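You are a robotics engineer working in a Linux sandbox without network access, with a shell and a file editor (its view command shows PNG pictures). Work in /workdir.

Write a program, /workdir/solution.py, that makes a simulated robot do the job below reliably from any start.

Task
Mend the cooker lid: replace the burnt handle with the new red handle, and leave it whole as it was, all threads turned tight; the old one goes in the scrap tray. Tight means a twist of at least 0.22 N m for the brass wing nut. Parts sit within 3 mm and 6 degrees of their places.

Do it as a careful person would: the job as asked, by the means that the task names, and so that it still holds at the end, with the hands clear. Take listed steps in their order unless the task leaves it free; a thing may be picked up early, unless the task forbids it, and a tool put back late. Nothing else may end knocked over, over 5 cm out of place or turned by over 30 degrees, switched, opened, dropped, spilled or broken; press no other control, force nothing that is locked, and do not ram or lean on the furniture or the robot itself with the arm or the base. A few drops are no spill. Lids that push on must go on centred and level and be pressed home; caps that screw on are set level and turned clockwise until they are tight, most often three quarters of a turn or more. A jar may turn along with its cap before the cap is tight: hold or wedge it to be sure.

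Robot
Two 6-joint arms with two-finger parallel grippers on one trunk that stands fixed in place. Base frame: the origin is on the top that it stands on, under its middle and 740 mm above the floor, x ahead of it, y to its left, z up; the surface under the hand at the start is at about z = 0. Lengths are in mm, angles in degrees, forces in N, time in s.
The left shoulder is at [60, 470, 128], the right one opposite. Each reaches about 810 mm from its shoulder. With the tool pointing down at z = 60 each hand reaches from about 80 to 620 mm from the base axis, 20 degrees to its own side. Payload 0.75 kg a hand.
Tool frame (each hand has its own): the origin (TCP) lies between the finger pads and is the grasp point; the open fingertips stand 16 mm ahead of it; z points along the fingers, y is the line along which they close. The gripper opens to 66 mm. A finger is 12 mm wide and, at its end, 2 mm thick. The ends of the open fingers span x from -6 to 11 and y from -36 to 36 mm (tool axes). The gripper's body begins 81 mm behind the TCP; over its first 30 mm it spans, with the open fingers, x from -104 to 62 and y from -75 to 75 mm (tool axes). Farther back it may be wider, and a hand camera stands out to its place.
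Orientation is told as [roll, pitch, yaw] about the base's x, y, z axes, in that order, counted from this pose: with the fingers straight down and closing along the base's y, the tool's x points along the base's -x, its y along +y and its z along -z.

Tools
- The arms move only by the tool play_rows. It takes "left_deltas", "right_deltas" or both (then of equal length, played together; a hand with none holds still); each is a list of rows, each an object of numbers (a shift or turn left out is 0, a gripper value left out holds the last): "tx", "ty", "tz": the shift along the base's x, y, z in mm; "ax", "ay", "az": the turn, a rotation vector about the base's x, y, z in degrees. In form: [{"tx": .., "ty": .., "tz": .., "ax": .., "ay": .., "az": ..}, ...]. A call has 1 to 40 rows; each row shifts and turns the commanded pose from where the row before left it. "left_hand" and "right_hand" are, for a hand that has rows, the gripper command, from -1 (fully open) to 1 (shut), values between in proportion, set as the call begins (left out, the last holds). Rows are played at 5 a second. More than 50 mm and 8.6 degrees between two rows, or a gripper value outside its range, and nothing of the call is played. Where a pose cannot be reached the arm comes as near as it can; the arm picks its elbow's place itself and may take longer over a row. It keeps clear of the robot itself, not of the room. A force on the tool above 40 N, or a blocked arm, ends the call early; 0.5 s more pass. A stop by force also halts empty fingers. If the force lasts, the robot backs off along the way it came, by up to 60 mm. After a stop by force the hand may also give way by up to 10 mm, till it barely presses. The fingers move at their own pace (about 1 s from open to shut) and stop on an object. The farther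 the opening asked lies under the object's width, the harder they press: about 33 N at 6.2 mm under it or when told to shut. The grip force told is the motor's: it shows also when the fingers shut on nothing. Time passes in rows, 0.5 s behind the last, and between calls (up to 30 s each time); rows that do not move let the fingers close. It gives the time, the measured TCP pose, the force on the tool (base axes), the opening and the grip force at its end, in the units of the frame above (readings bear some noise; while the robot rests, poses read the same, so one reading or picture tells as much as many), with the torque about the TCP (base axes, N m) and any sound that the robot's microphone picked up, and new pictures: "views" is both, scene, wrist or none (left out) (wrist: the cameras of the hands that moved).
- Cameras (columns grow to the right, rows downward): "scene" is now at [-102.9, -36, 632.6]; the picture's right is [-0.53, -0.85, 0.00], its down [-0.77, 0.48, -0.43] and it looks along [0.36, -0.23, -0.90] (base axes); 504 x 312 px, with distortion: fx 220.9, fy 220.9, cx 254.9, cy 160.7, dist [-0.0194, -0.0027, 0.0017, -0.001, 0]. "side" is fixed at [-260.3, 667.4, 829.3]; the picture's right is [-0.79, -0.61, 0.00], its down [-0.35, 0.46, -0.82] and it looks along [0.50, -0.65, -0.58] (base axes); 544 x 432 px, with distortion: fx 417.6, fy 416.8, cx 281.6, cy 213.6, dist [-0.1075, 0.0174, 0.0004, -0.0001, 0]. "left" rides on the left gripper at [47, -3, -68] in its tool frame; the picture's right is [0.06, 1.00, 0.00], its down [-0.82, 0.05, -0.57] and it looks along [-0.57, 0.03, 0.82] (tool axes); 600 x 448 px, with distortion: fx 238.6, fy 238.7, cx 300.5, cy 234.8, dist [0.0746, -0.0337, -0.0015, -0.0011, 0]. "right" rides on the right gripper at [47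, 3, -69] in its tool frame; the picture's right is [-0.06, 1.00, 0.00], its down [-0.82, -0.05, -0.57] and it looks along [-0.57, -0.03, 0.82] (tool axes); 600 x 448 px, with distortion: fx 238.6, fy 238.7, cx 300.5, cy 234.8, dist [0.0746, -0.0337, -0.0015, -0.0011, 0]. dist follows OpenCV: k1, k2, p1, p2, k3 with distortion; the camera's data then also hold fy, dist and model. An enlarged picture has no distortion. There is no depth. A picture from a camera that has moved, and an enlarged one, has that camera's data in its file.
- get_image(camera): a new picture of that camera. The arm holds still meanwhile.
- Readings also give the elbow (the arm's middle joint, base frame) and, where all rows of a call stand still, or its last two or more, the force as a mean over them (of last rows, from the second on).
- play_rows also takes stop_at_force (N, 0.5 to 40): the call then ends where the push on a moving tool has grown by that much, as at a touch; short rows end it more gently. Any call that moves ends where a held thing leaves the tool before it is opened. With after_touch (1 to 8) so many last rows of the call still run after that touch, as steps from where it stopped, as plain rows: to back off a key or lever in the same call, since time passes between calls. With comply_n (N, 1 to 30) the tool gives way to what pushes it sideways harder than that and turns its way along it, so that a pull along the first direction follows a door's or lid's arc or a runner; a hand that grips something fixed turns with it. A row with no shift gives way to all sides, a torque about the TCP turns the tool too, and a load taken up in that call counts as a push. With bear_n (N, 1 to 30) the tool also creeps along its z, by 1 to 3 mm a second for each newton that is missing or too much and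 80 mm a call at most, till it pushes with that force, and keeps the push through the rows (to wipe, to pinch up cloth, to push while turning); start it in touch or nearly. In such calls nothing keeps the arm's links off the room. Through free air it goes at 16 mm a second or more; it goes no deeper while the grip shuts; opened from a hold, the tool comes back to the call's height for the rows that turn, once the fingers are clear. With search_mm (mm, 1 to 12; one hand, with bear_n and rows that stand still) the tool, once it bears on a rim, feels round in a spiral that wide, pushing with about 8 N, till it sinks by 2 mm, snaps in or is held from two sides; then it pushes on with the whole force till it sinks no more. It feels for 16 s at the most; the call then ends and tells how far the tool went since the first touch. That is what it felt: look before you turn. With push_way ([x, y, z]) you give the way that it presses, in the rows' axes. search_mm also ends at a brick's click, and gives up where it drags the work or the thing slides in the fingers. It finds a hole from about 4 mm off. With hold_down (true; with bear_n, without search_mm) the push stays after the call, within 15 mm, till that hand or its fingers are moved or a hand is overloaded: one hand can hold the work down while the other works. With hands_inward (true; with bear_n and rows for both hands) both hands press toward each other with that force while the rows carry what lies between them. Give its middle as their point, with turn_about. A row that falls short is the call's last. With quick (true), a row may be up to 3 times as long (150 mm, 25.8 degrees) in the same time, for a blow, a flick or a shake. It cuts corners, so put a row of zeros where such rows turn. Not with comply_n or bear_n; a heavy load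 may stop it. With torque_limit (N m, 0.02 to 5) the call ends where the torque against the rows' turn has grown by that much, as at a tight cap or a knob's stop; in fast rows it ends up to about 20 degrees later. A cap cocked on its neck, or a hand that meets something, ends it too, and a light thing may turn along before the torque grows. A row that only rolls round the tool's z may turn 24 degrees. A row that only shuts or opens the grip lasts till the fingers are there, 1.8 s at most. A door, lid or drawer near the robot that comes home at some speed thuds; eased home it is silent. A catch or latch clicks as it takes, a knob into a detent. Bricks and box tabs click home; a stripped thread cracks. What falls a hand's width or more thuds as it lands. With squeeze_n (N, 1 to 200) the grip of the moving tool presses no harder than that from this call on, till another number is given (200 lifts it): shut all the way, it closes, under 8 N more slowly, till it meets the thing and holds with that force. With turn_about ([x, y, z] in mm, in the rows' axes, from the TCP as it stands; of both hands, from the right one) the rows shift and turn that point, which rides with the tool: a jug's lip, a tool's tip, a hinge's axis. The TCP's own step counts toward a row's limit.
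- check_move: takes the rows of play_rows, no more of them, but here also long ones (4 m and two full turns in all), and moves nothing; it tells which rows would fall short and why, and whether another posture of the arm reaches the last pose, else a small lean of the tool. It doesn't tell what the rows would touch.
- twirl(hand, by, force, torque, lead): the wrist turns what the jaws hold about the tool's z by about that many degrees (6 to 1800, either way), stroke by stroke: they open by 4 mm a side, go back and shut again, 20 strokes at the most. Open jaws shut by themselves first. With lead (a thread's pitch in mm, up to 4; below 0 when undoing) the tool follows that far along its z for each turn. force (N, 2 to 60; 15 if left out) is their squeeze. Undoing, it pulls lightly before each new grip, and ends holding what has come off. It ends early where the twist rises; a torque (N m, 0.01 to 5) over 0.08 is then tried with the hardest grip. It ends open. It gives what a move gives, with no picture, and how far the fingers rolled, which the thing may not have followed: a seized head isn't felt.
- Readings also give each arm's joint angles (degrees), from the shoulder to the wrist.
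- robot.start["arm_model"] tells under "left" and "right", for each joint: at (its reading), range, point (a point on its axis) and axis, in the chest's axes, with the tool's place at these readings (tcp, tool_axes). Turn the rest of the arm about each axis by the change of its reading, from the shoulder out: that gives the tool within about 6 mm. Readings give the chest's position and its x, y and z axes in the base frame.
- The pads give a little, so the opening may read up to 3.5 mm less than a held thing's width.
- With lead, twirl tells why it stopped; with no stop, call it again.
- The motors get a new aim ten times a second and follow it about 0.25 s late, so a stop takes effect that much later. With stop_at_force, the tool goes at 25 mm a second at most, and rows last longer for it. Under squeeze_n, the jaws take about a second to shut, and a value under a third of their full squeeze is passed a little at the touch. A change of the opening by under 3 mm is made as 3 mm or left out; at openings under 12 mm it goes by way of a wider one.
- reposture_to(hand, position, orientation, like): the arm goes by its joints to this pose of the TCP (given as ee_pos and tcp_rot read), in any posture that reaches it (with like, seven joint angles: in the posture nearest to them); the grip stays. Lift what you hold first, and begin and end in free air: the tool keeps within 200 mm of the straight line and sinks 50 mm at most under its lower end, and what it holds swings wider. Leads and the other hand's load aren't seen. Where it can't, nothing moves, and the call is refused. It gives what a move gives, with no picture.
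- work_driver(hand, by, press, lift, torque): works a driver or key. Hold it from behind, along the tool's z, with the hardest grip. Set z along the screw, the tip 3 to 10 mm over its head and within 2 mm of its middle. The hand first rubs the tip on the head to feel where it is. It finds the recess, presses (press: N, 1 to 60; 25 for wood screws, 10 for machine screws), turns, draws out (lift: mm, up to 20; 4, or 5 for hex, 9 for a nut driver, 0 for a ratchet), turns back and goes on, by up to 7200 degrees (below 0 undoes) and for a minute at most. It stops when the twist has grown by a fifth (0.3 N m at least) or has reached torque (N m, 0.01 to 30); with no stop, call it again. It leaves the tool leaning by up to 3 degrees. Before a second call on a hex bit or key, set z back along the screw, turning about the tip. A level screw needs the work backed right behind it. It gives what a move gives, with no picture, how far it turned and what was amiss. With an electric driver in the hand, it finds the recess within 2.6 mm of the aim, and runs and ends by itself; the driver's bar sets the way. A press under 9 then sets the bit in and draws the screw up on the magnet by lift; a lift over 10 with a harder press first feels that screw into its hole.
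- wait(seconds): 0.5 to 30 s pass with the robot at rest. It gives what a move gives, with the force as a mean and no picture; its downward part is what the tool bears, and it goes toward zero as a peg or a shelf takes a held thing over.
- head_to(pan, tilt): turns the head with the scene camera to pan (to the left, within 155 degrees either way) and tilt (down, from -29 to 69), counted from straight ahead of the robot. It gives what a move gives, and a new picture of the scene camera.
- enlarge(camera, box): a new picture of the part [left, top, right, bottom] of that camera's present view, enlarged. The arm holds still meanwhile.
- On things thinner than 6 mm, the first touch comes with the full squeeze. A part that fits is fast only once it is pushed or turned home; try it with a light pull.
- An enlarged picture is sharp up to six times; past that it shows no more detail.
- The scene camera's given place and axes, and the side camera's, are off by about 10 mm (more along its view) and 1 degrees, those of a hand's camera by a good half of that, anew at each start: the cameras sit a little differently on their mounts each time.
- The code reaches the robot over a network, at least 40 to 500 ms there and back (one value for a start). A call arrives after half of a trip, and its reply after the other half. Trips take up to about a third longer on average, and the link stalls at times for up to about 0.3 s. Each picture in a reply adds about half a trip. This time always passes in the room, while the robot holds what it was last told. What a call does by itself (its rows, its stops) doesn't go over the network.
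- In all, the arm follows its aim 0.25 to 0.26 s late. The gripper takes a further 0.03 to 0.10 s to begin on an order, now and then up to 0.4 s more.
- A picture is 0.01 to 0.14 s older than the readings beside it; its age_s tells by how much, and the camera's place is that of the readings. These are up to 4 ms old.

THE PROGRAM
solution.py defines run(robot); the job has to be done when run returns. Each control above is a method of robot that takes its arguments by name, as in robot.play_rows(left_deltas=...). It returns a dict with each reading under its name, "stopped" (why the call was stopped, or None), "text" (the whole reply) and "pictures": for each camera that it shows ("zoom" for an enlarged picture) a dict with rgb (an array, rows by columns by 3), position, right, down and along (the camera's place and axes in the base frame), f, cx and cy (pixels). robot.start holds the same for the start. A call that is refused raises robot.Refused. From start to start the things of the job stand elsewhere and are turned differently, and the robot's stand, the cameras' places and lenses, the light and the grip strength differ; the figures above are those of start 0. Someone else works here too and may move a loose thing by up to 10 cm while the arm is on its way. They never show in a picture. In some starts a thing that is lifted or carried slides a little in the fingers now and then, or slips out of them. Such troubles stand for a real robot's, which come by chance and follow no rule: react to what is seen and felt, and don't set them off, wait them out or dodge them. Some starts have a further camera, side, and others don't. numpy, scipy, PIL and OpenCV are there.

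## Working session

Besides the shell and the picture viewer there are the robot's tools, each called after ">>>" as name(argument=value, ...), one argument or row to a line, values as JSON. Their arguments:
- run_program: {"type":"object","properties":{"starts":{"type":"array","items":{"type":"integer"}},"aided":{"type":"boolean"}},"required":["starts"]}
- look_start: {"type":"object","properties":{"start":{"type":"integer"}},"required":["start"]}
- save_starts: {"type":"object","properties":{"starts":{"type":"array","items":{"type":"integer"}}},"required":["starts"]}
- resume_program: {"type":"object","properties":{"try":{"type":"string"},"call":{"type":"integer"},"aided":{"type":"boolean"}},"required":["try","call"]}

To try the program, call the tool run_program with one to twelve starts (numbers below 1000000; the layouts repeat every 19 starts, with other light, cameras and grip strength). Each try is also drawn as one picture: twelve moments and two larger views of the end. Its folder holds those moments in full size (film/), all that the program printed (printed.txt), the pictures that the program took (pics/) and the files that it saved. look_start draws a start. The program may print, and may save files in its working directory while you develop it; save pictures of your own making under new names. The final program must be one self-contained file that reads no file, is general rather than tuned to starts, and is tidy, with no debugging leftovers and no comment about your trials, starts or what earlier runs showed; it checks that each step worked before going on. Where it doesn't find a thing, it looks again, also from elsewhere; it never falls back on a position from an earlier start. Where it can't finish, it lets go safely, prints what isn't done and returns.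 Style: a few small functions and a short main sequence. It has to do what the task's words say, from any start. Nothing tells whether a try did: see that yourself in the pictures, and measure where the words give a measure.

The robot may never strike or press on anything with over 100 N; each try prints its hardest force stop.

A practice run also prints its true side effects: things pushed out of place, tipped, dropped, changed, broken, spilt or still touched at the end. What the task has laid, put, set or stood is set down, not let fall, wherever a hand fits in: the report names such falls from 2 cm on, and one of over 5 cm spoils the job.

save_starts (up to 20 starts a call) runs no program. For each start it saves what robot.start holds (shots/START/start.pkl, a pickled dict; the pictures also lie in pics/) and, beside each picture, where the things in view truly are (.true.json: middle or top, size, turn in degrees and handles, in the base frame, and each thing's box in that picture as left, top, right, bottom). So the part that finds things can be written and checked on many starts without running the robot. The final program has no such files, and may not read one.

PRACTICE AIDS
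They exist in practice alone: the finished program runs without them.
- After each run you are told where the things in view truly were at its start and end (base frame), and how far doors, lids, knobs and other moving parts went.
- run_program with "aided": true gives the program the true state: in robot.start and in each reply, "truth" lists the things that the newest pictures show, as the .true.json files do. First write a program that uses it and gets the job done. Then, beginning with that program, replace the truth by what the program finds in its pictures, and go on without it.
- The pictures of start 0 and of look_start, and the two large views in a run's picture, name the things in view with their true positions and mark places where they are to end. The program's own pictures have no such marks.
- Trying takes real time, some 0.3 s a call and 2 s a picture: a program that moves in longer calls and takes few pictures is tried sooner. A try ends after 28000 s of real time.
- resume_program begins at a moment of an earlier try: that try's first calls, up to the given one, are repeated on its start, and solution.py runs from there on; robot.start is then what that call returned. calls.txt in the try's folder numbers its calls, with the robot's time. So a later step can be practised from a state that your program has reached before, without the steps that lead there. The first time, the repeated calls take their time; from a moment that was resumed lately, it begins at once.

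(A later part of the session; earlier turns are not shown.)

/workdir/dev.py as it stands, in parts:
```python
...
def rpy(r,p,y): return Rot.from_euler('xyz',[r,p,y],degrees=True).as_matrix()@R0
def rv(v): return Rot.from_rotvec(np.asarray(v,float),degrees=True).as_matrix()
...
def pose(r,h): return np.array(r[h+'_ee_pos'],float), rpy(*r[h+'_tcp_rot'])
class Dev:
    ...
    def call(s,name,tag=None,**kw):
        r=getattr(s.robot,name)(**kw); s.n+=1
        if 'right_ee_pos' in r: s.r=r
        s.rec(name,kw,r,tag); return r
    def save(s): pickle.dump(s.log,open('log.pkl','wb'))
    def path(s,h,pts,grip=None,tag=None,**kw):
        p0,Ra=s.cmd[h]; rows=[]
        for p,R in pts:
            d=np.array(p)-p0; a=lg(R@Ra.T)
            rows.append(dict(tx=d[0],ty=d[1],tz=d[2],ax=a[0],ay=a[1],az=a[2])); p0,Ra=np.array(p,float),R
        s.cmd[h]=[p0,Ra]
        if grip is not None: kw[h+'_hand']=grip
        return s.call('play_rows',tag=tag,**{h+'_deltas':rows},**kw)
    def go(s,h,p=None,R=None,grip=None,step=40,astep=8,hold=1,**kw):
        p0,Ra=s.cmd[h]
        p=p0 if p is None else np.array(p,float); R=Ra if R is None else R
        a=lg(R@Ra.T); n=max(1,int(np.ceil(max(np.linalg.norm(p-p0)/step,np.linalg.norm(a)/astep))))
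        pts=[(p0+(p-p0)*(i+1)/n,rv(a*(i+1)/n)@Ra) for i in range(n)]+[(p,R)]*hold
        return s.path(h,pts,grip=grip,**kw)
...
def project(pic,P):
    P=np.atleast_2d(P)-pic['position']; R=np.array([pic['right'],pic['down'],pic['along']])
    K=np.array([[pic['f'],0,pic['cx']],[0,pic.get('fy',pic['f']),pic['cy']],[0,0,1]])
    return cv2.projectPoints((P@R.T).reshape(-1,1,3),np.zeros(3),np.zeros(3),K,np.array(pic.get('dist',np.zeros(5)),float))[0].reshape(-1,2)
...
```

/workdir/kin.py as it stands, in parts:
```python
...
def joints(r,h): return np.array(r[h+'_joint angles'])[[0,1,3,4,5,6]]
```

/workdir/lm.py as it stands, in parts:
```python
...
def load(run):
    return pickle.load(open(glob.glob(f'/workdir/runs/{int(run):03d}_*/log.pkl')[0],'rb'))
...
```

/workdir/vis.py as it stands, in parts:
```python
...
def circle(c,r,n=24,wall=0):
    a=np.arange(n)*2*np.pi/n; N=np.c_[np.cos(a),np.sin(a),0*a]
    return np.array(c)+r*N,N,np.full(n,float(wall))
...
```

View /workdir/pics/m.png

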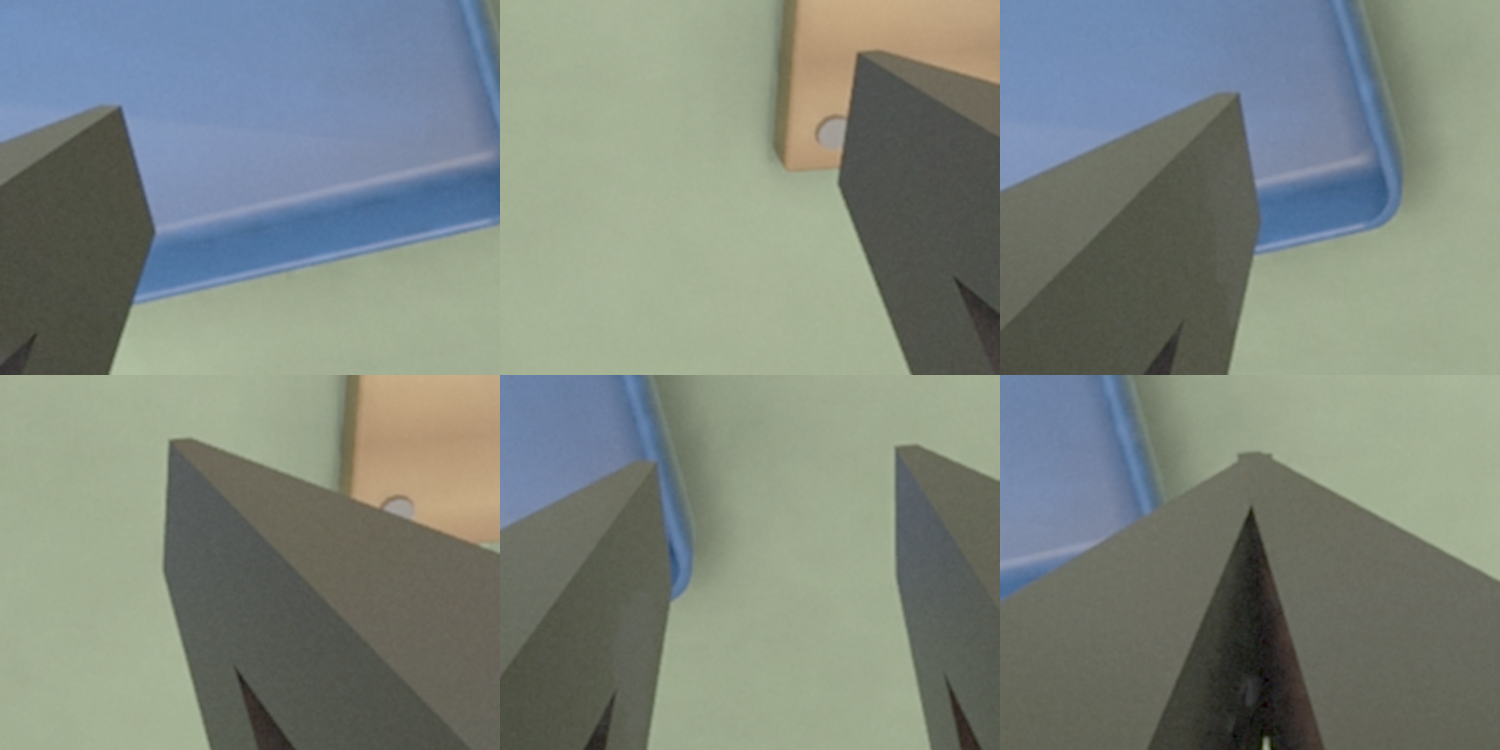

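```bash
cd /workdir; cat > solution.py <<'E'
import sys; sys.path.insert(0,'/workdir')
from dev import *; from kin import *
def run(robot):
    d=Dev(robot); h='right'; am=robot.start['arm_model'][h]
    for P in ([250,-135,170],[350,-35,170]):
        d.go(h,P,rpy(0,0,90))
        q0=ik(am,*d.cmd[h],joints(d.r,h))
        sc=np.array([.5,1,1,1,1,.5])*0.25
        for k in list(range(0,12))+list(range(12,-12,-1))+list(range(-12,13)):
            d.path(h,[fk(am,q0+k*sc)],tag='stair')
        for i in range(4): d.call('wait',seconds=5,tag='wait')
        d.path(h,[fk(am,q0)],tag='stair')
        for i in range(4): d.call('wait',seconds=5,tag='wait')
    d.save()
E
cat > k2.py <<'E'
from lm import *; from kin import *
L=load(sys.argv[1]); h='right'; am=L[0]['r']['arm_model'][h]
im=np.full((600,1500,3),255,np.uint8); Q=[]
for e in L[1:]:
    r=e['r']; q=ik(am,*pose(r,h),joints(r,h)); qc=ik(am,*e['cmd'][h],q); Q.append((q,qc))
half=len(Q)//2
for s in range(2):
    A=np.array(Q[s*half:(s+1)*half]); q0=A[0,1]
    for j in range(6):
        o=np.array([125+250*j,150+300*s]); cv2.line(im,tuple(o+[-120,120]),tuple(o+[120,-120]),(200,200,200))
        pts=(o+np.c_[A[:,1,j]-q0[j],-(A[:,0,j]-q0[j])]*36).astype(np.int32)
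        cv2.polylines(im,[pts],False,(0,0,255))
        for p in pts: cv2.circle(im,tuple(p),2,(0,0,0),-1)
    print((A[:,0]-A[:,1])[[12,24,36,48,61,62,63,64,65,66,67,68,69,70]])
cv2.imwrite('pics/m.png',im)
E
```

```text
(no output)
```

>>> run_program(
  starts=[0],
  aided=true,
)

```text
start 0: the program crashed; ended at 80 s after 67 calls; force stops 0; side effects: none; picture: runs/004_start0/film.png
truly, at the start (base frame, mm): red handle middle [64.0, -147.0, 8.0], turned -57.0 degrees; brass wing nut middle [250.0, -75.0, 76.0], turned -90.0 degrees; brass wing nut middle [250.0, -135.0, 76.0], turned -90.0 degrees; burnt handle middle [250.0, -152.0, 58.0], turned -90.0 degrees; scrap top [331.0, -407.0, 4.0], turned -81.0 degrees; scrap tray middle [331.0, -407.0, 15.0], turned -81.0 degrees
truly, at the end (base frame, mm): red handle middle [64.0, -147.0, 8.0], turned -57.0 degrees; brass wing nut middle [250.0, -75.0, 76.0], turned -90.0 degrees; brass wing nut middle [250.0, -135.0, 76.0], turned -90.0 degrees; burnt handle middle [250.0, -152.0, 58.0], turned -90.0 degrees; scrap top [331.0, -407.0, 4.0], turned -81.0 degrees; scrap tray middle [331.0, -407.0, 15.0], turned -81.0 degrees; leaflet middle [564.0, 43.0, 133.0], turned -84.0 degrees
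Traceback (most recent call last):
  File "solution.py", line 12, in run
    d.path(h,[fk(am,q0)],tag='stair')
    ~~~~~~^^^^^^^^^^^^^^^^^^^^^^^^^^^
  File "/workdir/dev.py", line 29, in path
    return s.call('play_rows',tag=tag,**{h+'_deltas':rows},**kw)
           ~~~~~~^^^^^^^^^^^^^^^^^^^^^^^^^^^^^^^^^^^^^^^^^^^^^^^
  File "/workdir/dev.py", line 18, in call
    r=getattr(s.robot,name)(**kw); s.n+=1
Refused: row 1 steps farther than a row can; nothing moved
```

```bash
cd /workdir; python3 k2.py 4
```

```text
Traceback (most recent call last):
  File "/workdir/k2.py", line 2, in <module>
    L=load(sys.argv[1]); h='right'; am=L[0]['r']['arm_model'][h]
  File "/workdir/lm.py", line 3, in load
    return pickle.load(open(glob.glob(f'/workdir/runs/{int(run):03d}_*/log.pkl')[0],'rb'))
                            ~~~~~~~~~~~~~~~~~~~~~~~~~~~~~~~~~~~~~~~~~~~~~~~~~~~~^^^
IndexError: list index out of range
```

```bash
cd /workdir; sed -i "s/d.path(h,\[fk(am,q0)\],tag='stair')/d.path(h,[fk(am,q0+6*sc),fk(am,q0)],tag='stair')/" solution.py
```

```text
(no output)
```

>>> run_program(
  starts=[0],
  aided=true,
)

```text
start 0: the program ran to its end; ended at 205 s after 142 calls; force stops 0; side effects: none; picture: runs/005_start0/film.png
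truly, at the start (base frame, mm): red handle middle [64.0, -147.0, 8.0], turned -57.0 degrees; brass wing nut middle [250.0, -75.0, 76.0], turned -90.0 degrees; brass wing nut middle [250.0, -135.0, 76.0], turned -90.0 degrees; burnt handle middle [250.0, -152.0, 58.0], turned -90.0 degrees; scrap top [331.0, -407.0, 4.0], turned -81.0 degrees; scrap tray middle [331.0, -407.0, 15.0], turned -81.0 degrees
truly, at the end (base frame, mm): red handle middle [64.0, -147.0, 8.0], turned -57.0 degrees; brass wing nut middle [250.0, -75.0, 76.0], turned -90.0 degrees; brass wing nut middle [250.0, -135.0, 76.0], turned -90.0 degrees; burnt handle middle [250.0, -152.0, 58.0], turned -90.0 degrees; scrap top [331.0, -407.0, 4.0], turned -81.0 degrees; leaflet middle [564.0, 43.0, 133.0], turned -84.0 degrees; scrap tray middle [331.0, -407.0, 15.0], turned -81.0 degrees
```

```bash
cd /workdir; python3 k2.py 5
```

```text
[[-0.06 -0.6   0.33  0.19 -0.43 -0.05]
 [ 0.07  1.39  0.9   0.78  0.05 -0.08]
 [ 0.09  1.4   0.86  0.62  0.39 -0.01]
 [-0.26 -0.45  0.08  0.38 -0.31 -0.37]
 [-0.03 -0.51 -0.02  0.15 -0.04 -0.08]
 [ 0.01 -0.39  0.16  0.18  0.03 -0.13]
 [ 0.01 -0.35  0.29  0.18  0.08 -0.11]
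 [ 0.03 -0.28  0.31  0.2   0.13 -0.18]
 [ 0.05 -0.2   0.29  0.16  0.16 -0.15]
 [ 0.27  1.5   1.06  0.48  0.46  0.02]
 [ 0.25  1.36  0.69  0.38  0.34  0.11]
 [ 0.22  1.18  0.58  0.35  0.28  0.07]
 [ 0.16  1.06  0.55  0.36  0.2   0.01]
 [ 0.15  0.98  0.47  0.32  0.21  0.  ]]
[[-0.28 -0.67  1.    0.44 -0.95 -0.14]
 [ 0.1   2.03  0.91  0.6  -0.26  0.13]
 [ 0.08  2.1   1.17  0.64 -0.04 -0.03]
 [-0.24 -0.5   0.64  0.31 -0.56 -0.13]
 [-0.21 -0.6   1.27  0.29 -1.06 -0.01]
 [-0.06 -0.21  1.01  0.29 -0.61  0.09]
 [-0.03 -0.09  0.9   0.31 -0.49  0.04]
 [ 0.02 -0.03  0.89  0.26 -0.46  0.09]
 [-0.   -0.03  1.02  0.35 -0.53  0.08]
 [ 0.11  2.31  1.19  0.61  0.13  0.42]
 [-0.    1.82  1.2   0.68 -0.42  0.39]
 [-0.01  1.54  1.34  0.63 -0.56  0.37]
 [-0.05  1.49  1.15  0.6  -0.45  0.32]
 [-0.05  1.33  1.2   0.62 -0.56  0.32]]
```

View /workdir/pics/m.png

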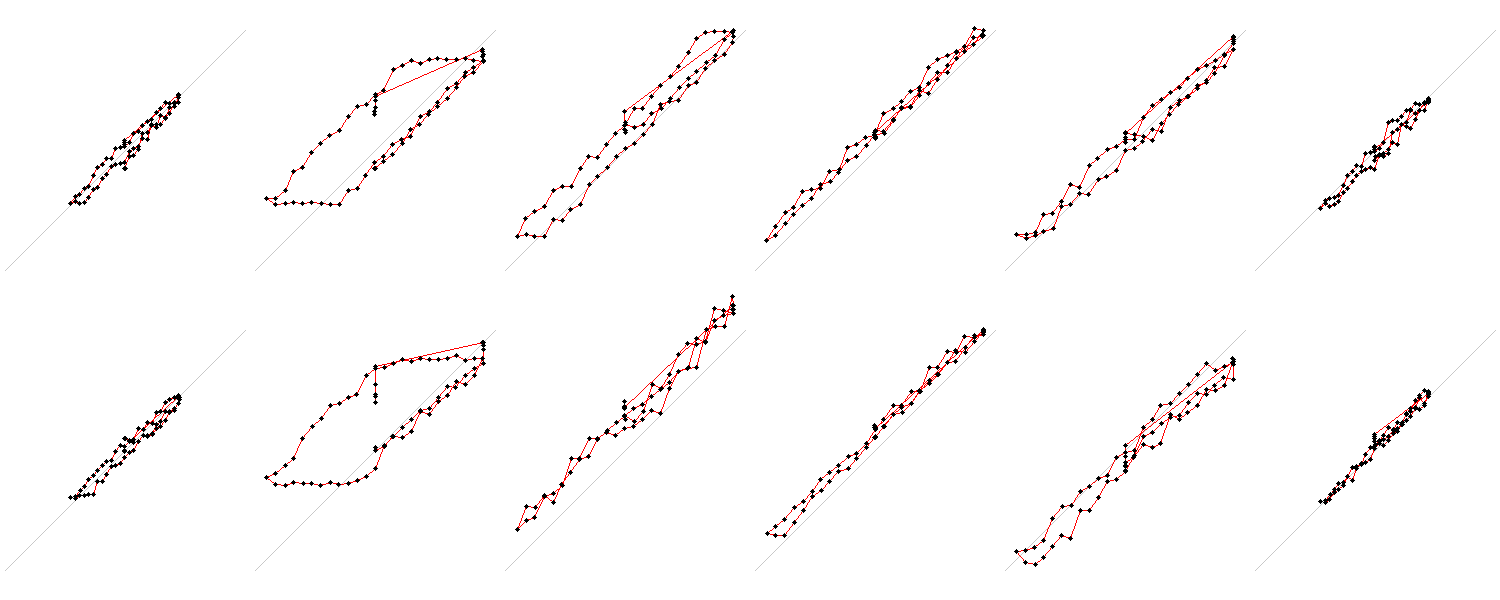

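```bash
cd /workdir; cat > k3.py <<'E'
from lm import *; from kin import *
L=load(5); h='right'; am=L[0]['r']['arm_model'][h]
for e in L[1:40]+L[60:72]:
    r=e['r']; q=joints(r,h); qc=ik(am,*e['cmd'][h],q); p,R=pose(r,h); P,M=fk(am,q)
    print(e['n'],'%.1f'%r['time'],q-qc,p-P,lg(R@M.T),np.array(r[h+'_wrist_force']))
E
python3 k3.py
```

```text
1 3.2 [-0.44 -0.49  0.76  0.52  0.49 -0.2 ] [ 0.4  -0.27  0.11] [-0.   -0.02 -0.08] [-2.  -4.2 -0.9]
2 4.1 [-0.44 -0.49  0.76  0.52  0.49 -0.2 ] [0.5  0.13 0.41] [ 0.1  -0.02  0.02] [-1.8 -4.4 -0.6]
3 5.0 [-0.26 -0.54  0.41  0.27  0.14 -0.33] [ 0.26 -0.16  0.33] [-0.   -0.02 -0.08] [-0.3 -1.1  0.1]
4 5.9 [-0.39 -0.59  0.26  0.32 -0.21 -0.45] [-0.07 -0.01  0.56] [ 0.03  0.02 -0.02] [ 1.6 -0.2  1.6]
5 6.7 [-0.31 -0.54  0.21  0.37 -0.46 -0.48] [ 0.13 -0.27  0.05] [ 0.02  0.02 -0.07] [0.9 1.6 1.9]
6 7.6 [-0.04 -0.39  0.06  0.22 -0.21 -0.  ] [ 0.02 -0.41 -0.17] [-0.04 -0.04  0.03] [-0.2 -0.7  0.4]
7 8.4 [-0.16 -0.54  0.21  0.27 -0.26 -0.13] [-0.09  0.23  0.21] [ 0.03 -0.04 -0.04] [0.3 0.5 1.7]
8 9.3 [-0.09 -0.49  0.16  0.32 -0.21 -0.05] [-0.25 -0.11 -0.14] [ 0.01  0.02 -0.01] [-0.2  0.3  0.6]
9 10.3 [-0.21 -0.54  0.31  0.37 -0.26 -0.18] [0.24 0.23 0.41] [ 0.07 -0.02 -0.08] [-0.4 -1.   0.7]
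10 11.1 [-0.04 -0.59  0.26  0.12 -0.41 -0.  ] [-0.06 -0.12  0.23] [-0.07  0.06 -0.11] [1.  0.6 0.7]
11 12.0 [-0.16 -0.54  0.21  0.27 -0.36 -0.13] [ 0.25 -0.25 -0.05] [-0.05  0.04 -0.07] [1.1 0.1 0.5]
12 12.9 [-0.29 -0.49  0.06  0.42 -0.11 -0.25] [-0.13  0.03 -0.62] [-0.05 -0.04 -0.05] [ 0.5 -0.4 -0.1]
13 13.7 [-0.11 -0.64  0.31  0.17 -0.36 -0.08] [-0.3   0.34 -0.37] [0.01 0.   0.02] [-0.5  0.2  0.6]
14 14.6 [-0.24 -0.49  0.26  0.32 -0.21 -0.2 ] [-0.31  0.05  0.21] [ 0.01 -0.02  0.03] [-0.4 -0.4  0.6]
15 15.4 [-0.11 -0.24  0.51  0.57 -0.06 -0.08] [-0.38  0.05 -0.04] [0.03 0.03 0.03] [-1.2 -0.4  1.1]
16 16.5 [ 0.11  0.01  0.76  0.32 -0.01  0.05] [ 0.15 -0.2  -0.25] [-0.02  0.06 -0.04] [-1.3 -0.5  0.4]
17 17.4 [0.14 0.26 1.01 0.47 0.04 0.07] [-0.45 -0.06 -0.04] [-0.06  0.03 -0.04] [-1.3 -0.4 -0.3]
18 18.3 [0.16 0.51 1.06 0.62 0.19 0.1 ] [-0.14 -0.36 -0.19] [-0.09  0.05 -0.04] [-1.2 -2.1 -1.2]
19 19.1 [0.19 0.76 1.01 0.67 0.14 0.12] [-0.1  -0.01  0.1 ] [-0.04  0.1  -0.14] [-0.1 -0.1 -1. ]
20 20.0 [0.01 1.01 0.86 0.82 0.19 0.15] [-0.37  0.26  0.24] [-0.03 -0.04  0.09] [-0.8 -0.6 -1.3]
21 20.9 [0.24 1.26 0.71 0.47 0.34 0.27] [ 0.21 -0.61  0.27] [ 0.01  0.02 -0.  ] [ 0.  -1.3 -1.2]
22 21.7 [0.26 1.41 0.86 0.62 0.39 0.4 ] [ 0.68  0.07 -0.07] [ 0.   -0.01  0.  ] [-0.7 -0.1 -1.3]
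23 22.6 [0.19 1.56 0.81 0.57 0.44 0.32] [0.32 0.07 0.15] [ 0.01  0.02 -0.13] [ 0.7  0.5 -2.5]
24 23.5 [ 0.21  1.71  0.76  0.72  0.39 -0.05] [0.47 0.24 0.24] [ 0.01 -0.08 -0.01] [-1.   0.6 -2. ]
25 24.3 [ 0.04  1.36  0.91  0.77  0.04 -0.13] [-0.2   0.12 -0.16] [-0.04  0.02 -0.01] [ 1.1  1.2 -1.5]
26 25.2 [ 0.16  1.51  0.76  0.42  0.29 -0.1 ] [0.52 0.08 0.12] [ 0.01 -0.03 -0.11] [ 0.8 -0.4 -1.9]
27 26.1 [0.19 1.56 0.71 0.57 0.34 0.02] [-0.22  0.07  0.32] [ 0.05  0.   -0.02] [ 0.   1.  -1.3]
28 26.9 [0.31 1.71 0.76 0.72 0.49 0.15] [0.59 0.2  0.65] [ 0.06 -0.11 -0.03] [ 0.5  0.2 -2.7]
29 27.8 [ 0.14  1.66  0.61  0.77  0.44 -0.03] [-0.08  0.03  0.22] [-0.02  0.05  0.04] [ 0.   0.8 -1.5]
30 28.7 [0.26 1.61 0.76 0.52 0.59 0.1 ] [ 0.03 -0.23  0.17] [-0.   -0.07  0.06] [ 0.6  0.9 -2. ]
31 29.6 [ 0.19  1.66  0.81  0.67  0.14 -0.08] [-0.02  0.17  0.44] [-0.   -0.03 -0.07] [ 0.8  1.  -1.5]
32 30.4 [0.31 1.71 0.56 0.42 0.39 0.05] [ 0.19 -0.43  0.42] [-0.06  0.05 -0.06] [ 0.9  1.2 -2.2]
33 31.2 [ 0.24  1.66  0.71  0.67  0.34 -0.03] [ 0.39 -0.29 -0.31] [-0.05  0.01  0.02] [-0.3  1.6 -2. ]
34 32.2 [-0.04  1.51  0.96  0.82  0.19 -0.2 ] [-0.19  0.29  0.35] [0.02 0.01 0.08] [-0.4  0.9 -3. ]
35 33.1 [ 0.09  1.66  0.71  0.57  0.44 -0.08] [-0.09  0.13  0.32] [0.07 0.05 0.08] [ 0.   0.1 -1. ]
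36 34.0 [ 0.01  1.41  0.86  0.82  0.19 -0.15] [0.29 0.03 0.56] [ 0.04 -0.08 -0.07] [ 0.4  0.9 -1.2]
37 34.9 [ 0.14  1.46  0.91  0.57  0.34 -0.03] [ 0.13 -0.13  0.67] [ 0.07  0.01 -0.07] [ 0.5 -0.5 -1.8]
38 35.7 [ 0.06  1.71  0.66  0.52  0.59 -0.  ] [ 0.43 -0.3   0.65] [ 0.01 -0.07  0.06] [ 1.5  0.4 -1.2]
39 36.6 [-0.06  1.26  0.31  0.37  0.24 -0.13] [-0.24 -0.42 -0.33] [-0.09  0.06 -0.03] [ 1.7  2.  -0.9]
60 55.1 [-0.09 -0.39 -0.04  0.22 -0.31 -0.15] [-0.16  0.13 -0.53] [-0.02  0.04  0.03] [0.  0.3 1.5]
61 55.9 [-0.21 -0.44 -0.09  0.37 -0.16 -0.28] [-0.26  0.06  0.13] [-0.    0.01  0.05] [-0.5  0.1  0.8]
62 56.8 [-0.04 -0.49  0.06  0.12 -0.11 -0.1 ] [-0.08  0.17  0.48] [ 0.03  0.01 -0.01] [0.4 0.8 1.6]
63 62.5 [-0.04 -0.39  0.16  0.12 -0.01 -0.1 ] [-0.49  0.08  0.02] [-0.01  0.07  0.06] [-1.1 -1.   0. ]
64 68.2 [ 0.06 -0.39  0.26  0.22  0.09 -0.1 ] [ 0.37 -0.33 -0.41] [-0.08 -0.01 -0.03] [-0.2 -1.4  1.5]
65 73.8 [ 0.06 -0.29  0.26  0.22  0.09 -0.1 ] [ 0.06 -0.45 -0.28] [-0.09  0.04  0.06] [-0.1 -0.8  1. ]
66 79.5 [ 0.06 -0.19  0.36  0.22  0.09 -0.1 ] [ 0.28 -0.03  0.4 ] [-0.01 -0.05  0.06] [-0.9 -0.1 -0.5]
67 80.5 [0.26 1.51 1.06 0.42 0.39 0.1 ] [-0.35 -0.14  0.09] [-0.03  0.08  0.08] [ 0.  -0.3 -1.7]
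68 86.2 [0.26 1.31 0.76 0.42 0.29 0.1 ] [ 0.25  0.04 -0.01] [-0.05 -0.02 -0.01] [ 0.4  1.9 -1.2]
69 91.9 [ 0.16  1.21  0.66  0.32  0.19 -0.  ] [-0.4   0.28  0.64] [ 0.03  0.01 -0.02] [ 0.9  1.9 -0.8]
70 97.5 [ 0.16  1.11  0.56  0.32  0.19 -0.  ] [-0.09  0.04  0.37] [ 0.06  0.01 -0.02] [ 1.3  1.6 -0.2]
71 103.2 [ 0.16  1.01  0.56  0.32  0.19 -0.  ] [0.23 0.19 0.6 ] [ 0.07 -0.04 -0.02] [-0.3  1.5 -0.2]
```

```bash
cd /workdir; cat > solution.py <<'E'
import sys; sys.path.insert(0,'/workdir')
from dev import *; from kin import *
def run(robot):
    d=Dev(robot); h='right'; am=robot.start['arm_model'][h]
    d.go(h,[300,-85,170],rpy(0,0,90))
    q0=ik(am,*d.cmd[h],joints(d.r,h)); q=q0.copy()
    rng=np.random.default_rng(0)
    for k in range(30):
        q=q+0.04; d.path(h,[fk(am,q)],tag='fine')
    for k in range(6):
        d.path(h,[fk(am,q)]*3,tag='still')
    for k in range(50):
        st=rng.choice([.1,.2,.3,.4,.5,.7,1.0],6)*np.sign(rng.normal(size=6)-(q-q0)/1.5)
        q=q+st; d.path(h,[fk(am,q)],tag='rand')
    d.save()
E
cat > k3.py <<'E'
from lm import *; from kin import *
L=load(6); h='right'; am=L[0]['r']['arm_model'][h]; pq=pc=None
for e in L[1:]:
    r=e['r']; q=ik(am,*pose(r,h),joints(r,h)); qc=ik(am,*e['cmd'][h],q)
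    if pq is not None: print(e['n'],' | '.join('%5.2f %5.2f %5.2f'%(qc[j]-pc[j],q[j]-pq[j],q[j]-qc[j]) for j in (0,2,3,5)))
    pq,pc=q,qc
E
```

```text
(no output)
```

>>> run_program(
  starts=[0],
  aided=true,
)

```text
start 0: the program ran to its end; ended at 82 s after 87 calls; force stops 0; side effects: none; picture: runs/006_start0/film.png
truly, at the start (base frame, mm): red handle middle [64.0, -147.0, 8.0], turned -57.0 degrees; brass wing nut middle [250.0, -75.0, 76.0], turned -90.0 degrees; brass wing nut middle [250.0, -135.0, 76.0], turned -90.0 degrees; burnt handle middle [250.0, -152.0, 58.0], turned -90.0 degrees; scrap top [331.0, -407.0, 4.0], turned -81.0 degrees; scrap tray middle [331.0, -407.0, 15.0], turned -81.0 degrees
truly, at the end (base frame, mm): red handle middle [64.0, -147.0, 8.0], turned -57.0 degrees; brass wing nut middle [250.0, -75.0, 76.0], turned -90.0 degrees; brass wing nut middle [250.0, -135.0, 76.0], turned -90.0 degrees; burnt handle middle [250.0, -152.0, 58.0], turned -90.0 degrees; scrap top [331.0, -407.0, 4.0], turned -81.0 degrees; leaflet middle [564.0, 43.0, 133.0], turned -84.0 degrees; scrap tray middle [331.0, -407.0, 15.0], turned -81.0 degrees
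```

```bash
cd /workdir; python3 k3.py | head -70
```

```text
2  0.04  0.10 -0.30 |  0.04 -0.05  1.15 |  0.04  0.00  0.26 |  0.04  0.00 -0.13
3  0.04 -0.02 -0.36 |  0.04  0.01  1.12 |  0.04  0.05  0.27 |  0.04 -0.03 -0.19
4  0.04  0.01 -0.40 |  0.04 -0.13  0.95 |  0.04  0.26  0.49 |  0.04 -0.01 -0.24
5  0.04  0.01 -0.42 |  0.04 -0.07  0.84 |  0.04  0.00  0.45 |  0.04  0.01 -0.27
6  0.04  0.14 -0.33 |  0.04  0.02  0.82 |  0.04  0.00  0.41 |  0.04  0.04 -0.27
7  0.04  0.02 -0.35 |  0.04  0.01  0.79 |  0.04  0.00  0.37 |  0.04  0.02 -0.30
8  0.04  0.02 -0.37 |  0.04 -0.11  0.63 |  0.04  0.09  0.41 |  0.04  0.02 -0.32
9  0.04  0.13 -0.27 |  0.04  0.04  0.63 |  0.04 -0.05  0.32 |  0.04  0.14 -0.22
10  0.04  0.10 -0.22 |  0.04  0.03  0.62 |  0.04 -0.05  0.23 |  0.04  0.10 -0.16
11  0.04 -0.06 -0.31 |  0.04  0.11  0.68 |  0.04  0.34  0.53 |  0.04 -0.08 -0.28
12  0.04  0.02 -0.34 |  0.04 -0.07  0.57 |  0.04 -0.02  0.47 |  0.04  0.02 -0.30
13  0.04  0.04 -0.33 |  0.04  0.11  0.65 |  0.04  0.00  0.43 |  0.04  0.04 -0.30
14  0.04  0.07 -0.30 |  0.04  0.14  0.74 |  0.04  0.00  0.39 |  0.04  0.07 -0.27
15  0.04 -0.01 -0.36 |  0.04 -0.10  0.61 |  0.04  0.01  0.37 |  0.04 -0.01 -0.32
16  0.04  0.07 -0.32 |  0.04  0.04  0.60 |  0.04  0.01  0.33 |  0.04  0.17 -0.19
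17  0.04  0.03 -0.33 |  0.04 -0.03  0.53 |  0.04  0.00  0.29 |  0.04  0.03 -0.20
18  0.04  0.10 -0.27 |  0.04 -0.06  0.43 |  0.04 -0.05  0.20 |  0.04  0.11 -0.13
19  0.04  0.00 -0.31 |  0.04  0.13  0.52 |  0.04  0.38  0.54 |  0.04 -0.02 -0.19
20  0.04  0.02 -0.33 |  0.04 -0.06  0.42 |  0.04 -0.05  0.45 |  0.04  0.03 -0.20
21  0.04  0.02 -0.35 |  0.04  0.08  0.46 |  0.04  0.00  0.41 |  0.04  0.02 -0.22
22  0.04 -0.04 -0.43 |  0.04  0.04  0.46 |  0.04  0.08  0.45 |  0.04 -0.05 -0.32
23  0.04  0.20 -0.28 |  0.04  0.05  0.46 |  0.04 -0.03  0.38 |  0.04  0.21 -0.15
24  0.04  0.04 -0.27 |  0.04 -0.03  0.40 |  0.04 -0.05  0.29 |  0.04  0.05 -0.13
25  0.04  0.06 -0.26 |  0.04  0.03  0.38 |  0.04  0.00  0.26 |  0.04  0.06 -0.12
26  0.04  0.01 -0.28 |  0.04  0.03  0.38 |  0.04  0.09  0.30 |  0.04  0.01 -0.15
27  0.04  0.04 -0.28 |  0.04  0.09  0.43 |  0.04  0.23  0.49 |  0.04  0.02 -0.17
28  0.04 -0.03 -0.35 |  0.04  0.13  0.52 |  0.04  0.03  0.48 |  0.04 -0.03 -0.24
29  0.04  0.10 -0.29 |  0.04  0.08  0.56 |  0.04 -0.04  0.40 |  0.04  0.20 -0.08
30  0.04  0.05 -0.28 |  0.04  0.03  0.55 |  0.04  0.04  0.40 |  0.04  0.05 -0.07
31  0.04  0.07 -0.25 |  0.04  0.02  0.53 |  0.04 -0.02  0.34 |  0.04 -0.00 -0.11
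32  0.00  0.01 -0.25 | -0.00 -0.09  0.44 |  0.00 -0.01  0.34 |  0.00 -0.09 -0.20
33 -0.00 -0.01 -0.26 |  0.00  0.02  0.47 | -0.00  0.05  0.39 | -0.00 -0.02 -0.22
34  0.00  0.02 -0.24 |  0.00 -0.07  0.40 | -0.00  0.00  0.39 |  0.00  0.02 -0.20
35  0.00  0.01 -0.23 | -0.00 -0.07  0.33 |  0.00  0.00  0.39 |  0.00  0.01 -0.19
36 -0.00  0.01 -0.22 |  0.00 -0.03  0.30 | -0.00  0.00  0.39 | -0.00  0.01 -0.18
37  0.00  0.01 -0.21 | -0.00 -0.05  0.25 |  0.00  0.00  0.39 | -0.00  0.01 -0.17
38 -0.70 -0.54 -0.04 | -0.40  0.06  0.71 |  0.20  0.13  0.32 | -0.10 -0.05 -0.12
39 -0.40 -0.33  0.02 | -0.20 -0.28  0.63 | -0.70 -0.40  0.63 | -0.10 -0.31 -0.32
40  0.10 -0.00 -0.08 | -0.40 -0.52  0.51 |  0.30  0.14  0.46 | -0.10 -0.03 -0.25
41 -0.70 -0.67 -0.05 | -0.30 -0.14  0.67 | -0.50 -0.27  0.69 | -0.50 -0.18  0.07
42  0.30  0.01 -0.33 |  0.70  0.21  0.18 |  1.00  0.71  0.40 | -1.00 -1.07  0.00
43  0.30  0.22 -0.41 | -0.20 -0.02  0.36 | -0.20  0.09  0.69 |  0.50 -0.07 -0.57
44  0.50  0.55 -0.36 | -0.50 -0.07  0.79 | -0.20 -0.38  0.51 |  0.40  0.57 -0.40
45  0.50  0.30 -0.57 |  1.00  0.01 -0.21 | -0.30  0.00  0.81 |  0.50  0.41 -0.49
46 -0.30  0.03 -0.24 | -0.40  0.14  0.34 | -1.00 -0.97  0.84 | -0.40 -0.28 -0.36
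47 -0.30 -0.01  0.06 | -0.30 -0.01  0.62 |  0.40 -0.02  0.43 |  0.70  0.70 -0.36
48  1.00  0.45 -0.49 | -0.50 -0.73  0.39 |  1.00  0.90  0.33 | -0.10  0.12 -0.14
49 -0.30 -0.02 -0.22 |  0.20  0.18  0.38 | -0.40  0.08  0.81 | -0.20 -0.15 -0.10
50 -0.50 -0.46 -0.17 |  0.70  0.56  0.24 | -0.70 -0.90  0.60 |  0.50 -0.08 -0.68
51  0.20 -0.02 -0.39 |  0.40  0.20  0.03 |  0.70  0.21  0.11 | -0.10  0.36 -0.22
52 -0.20 -0.05 -0.24 | -0.20  0.08  0.31 | -0.20  0.32  0.64 | -0.10 -0.09 -0.20
53  0.40  0.06 -0.58 |  0.40  0.20  0.11 | -0.70 -0.49  0.85 | -0.50 -0.58 -0.28
54 -0.70 -0.34 -0.22 | -0.10  0.15  0.36 | -1.00 -1.05  0.80 |  0.10 -0.07 -0.45
55 -0.20 -0.09 -0.11 | -0.40 -0.24  0.52 |  0.20 -0.01  0.59 | -0.50 -0.11 -0.06
56 -0.30 -0.30 -0.11 |  0.40 -0.02  0.10 |  1.00  0.73  0.32 | -0.70 -1.07 -0.43
57  0.50  0.11 -0.51 | -0.70 -0.07  0.73 |  0.30  0.31  0.33 | -0.20 -0.02 -0.25
58 -0.50 -0.12 -0.12 |  1.00  0.04 -0.23 | -0.20  0.07  0.61 |  0.10 -0.13 -0.48
59 -0.50 -0.32  0.06 | -0.70 -0.09  0.38 |  0.20 -0.03  0.37 |  0.40  0.40 -0.49
60 -0.70 -0.79 -0.03 | -0.40 -0.06  0.71 | -0.50 -0.35  0.52 |  0.30  0.12 -0.66
61  0.10  0.02 -0.11 | -0.40 -0.10  1.01 | -0.40 -0.46  0.47 |  0.70  0.86 -0.50
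62  1.00  0.65 -0.46 |  0.20 -0.11  0.70 | -0.40 -0.37  0.49 |  1.00  0.98 -0.52
63  0.50  0.53 -0.43 |  1.00  0.19 -0.11 |  0.40  0.26  0.35 | -0.20  0.01 -0.31
64  0.20  0.26 -0.38 | -0.10  0.30  0.29 | -0.50 -0.28  0.57 | -0.20 -0.11 -0.23
65 -0.50 -0.09  0.03 | -0.70  0.12  1.11 |  0.70  0.36  0.23 | -0.50 -0.23  0.05
66  0.50  0.14 -0.33 |  0.30 -0.10  0.70 | -0.70 -0.35  0.58 |  0.40 -0.02 -0.37
67  0.50  0.34 -0.49 | -0.50 -0.31  0.89 | -0.70 -0.51  0.77 | -0.20  0.08 -0.09
68 -0.40  0.05 -0.04 |  0.30  0.08  0.68 |  0.70  0.10  0.17 | -0.10 -0.16 -0.15
69 -0.50 -0.69 -0.23 |  0.30 -0.00  0.37 |  0.40  0.82  0.59 | -0.70 -0.78 -0.23
70 -0.50 -0.30 -0.03 | -1.00 -0.44  0.93 |  0.10 -0.02  0.47 | -0.30 -0.30 -0.23
71  0.30 -0.04 -0.37 |  0.30 -0.16  0.48 | -0.50 -0.36  0.61 |  0.70  0.39 -0.54
```

```bash
cd /workdir; cat > solution.py <<'E'
import sys; sys.path.insert(0,'/workdir')
from dev import *; from kin import *
def run(robot):
    d=Dev(robot); h='right'
    off=np.array([2,-7,11.])
    def shot(P,half,tag):
        pic=dict(d.r['pictures'][h]); pic['position']=pic['position']+off
        R=rv([.7,3.5,-.9])
        for k in('right','down','along'): pic[k]=R@pic[k]
        u,v=project(pic,P)[0]; u=np.clip(u,half,600-half); v=np.clip(v,half*.75,448-half*.75)
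        d.call('enlarge',camera=h,box=[int(u-half),int(v-half*.75),int(u+half),int(v+half*.75)],tag=tag)
    for p,a in [([250,-135,160],(0,0,0)),([195,-135,110],(0,-15,0)),([165,-135,100],(0,-25,0)),([200,-135,160],(0,0,0)),([250,-135,130],(0,0,0)),([250,-135,130],(0,0,50)),([250,-180,120],(0,0,90))]:
        d.go(h,p,rpy(*a),hold=2,views='wrist',tag='lid'); shot([250,-135,76],55,'nut'); d.call('enlarge',camera=h,box=[0,0,600,448],tag='lid')
    for p,a in [([150,-200,160],(0,0,33)),([130,-170,110],(0,0,33)),([110,-200,110],(0,0,123)),([110,-200,60],(0,0,123))]:
        d.go(h,p,rpy(*a),hold=2,views='wrist',tag='red'); shot([64,-147,16],150,'red')
    for p,a in [([250,-300,200],(0,0,0)),([331,-407,200],(0,0,9)),([331,-407,150],(0,0,99))]:
        d.go(h,p,rpy(*a),hold=2,views='wrist',tag='tray')
    d.save()
E
```

```text
(no output)
```

>>> run_program(
  starts=[0],
  aided=true,
)

```text
start 0: the program ran to its end; ended at 38 s after 32 calls; force stops 0; side effects: none; picture: runs/007_start0/film.png
truly, at the start (base frame, mm): red handle middle [64.0, -147.0, 8.0], turned -57.0 degrees; brass wing nut middle [250.0, -75.0, 76.0], turned -90.0 degrees; brass wing nut middle [250.0, -135.0, 76.0], turned -90.0 degrees; burnt handle middle [250.0, -152.0, 58.0], turned -90.0 degrees; scrap top [331.0, -407.0, 4.0], turned -81.0 degrees; scrap tray middle [331.0, -407.0, 15.0], turned -81.0 degrees
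truly, at the end (base frame, mm): red handle middle [64.0, -147.0, 8.0], turned -57.0 degrees; brass wing nut middle [250.0, -75.0, 76.0], turned -90.0 degrees; brass wing nut middle [250.0, -135.0, 76.0], turned -90.0 degrees; burnt handle middle [250.0, -152.0, 58.0], turned -90.0 degrees; scrap top [331.0, -407.0, 4.0], turned -81.0 degrees; scrap tray middle [331.0, -407.0, 15.0], turned -81.0 degrees
```

```bash
cd /workdir; python3 lm.py 7 4 420 nut red:zoom red:right tray
```

```text
18
```

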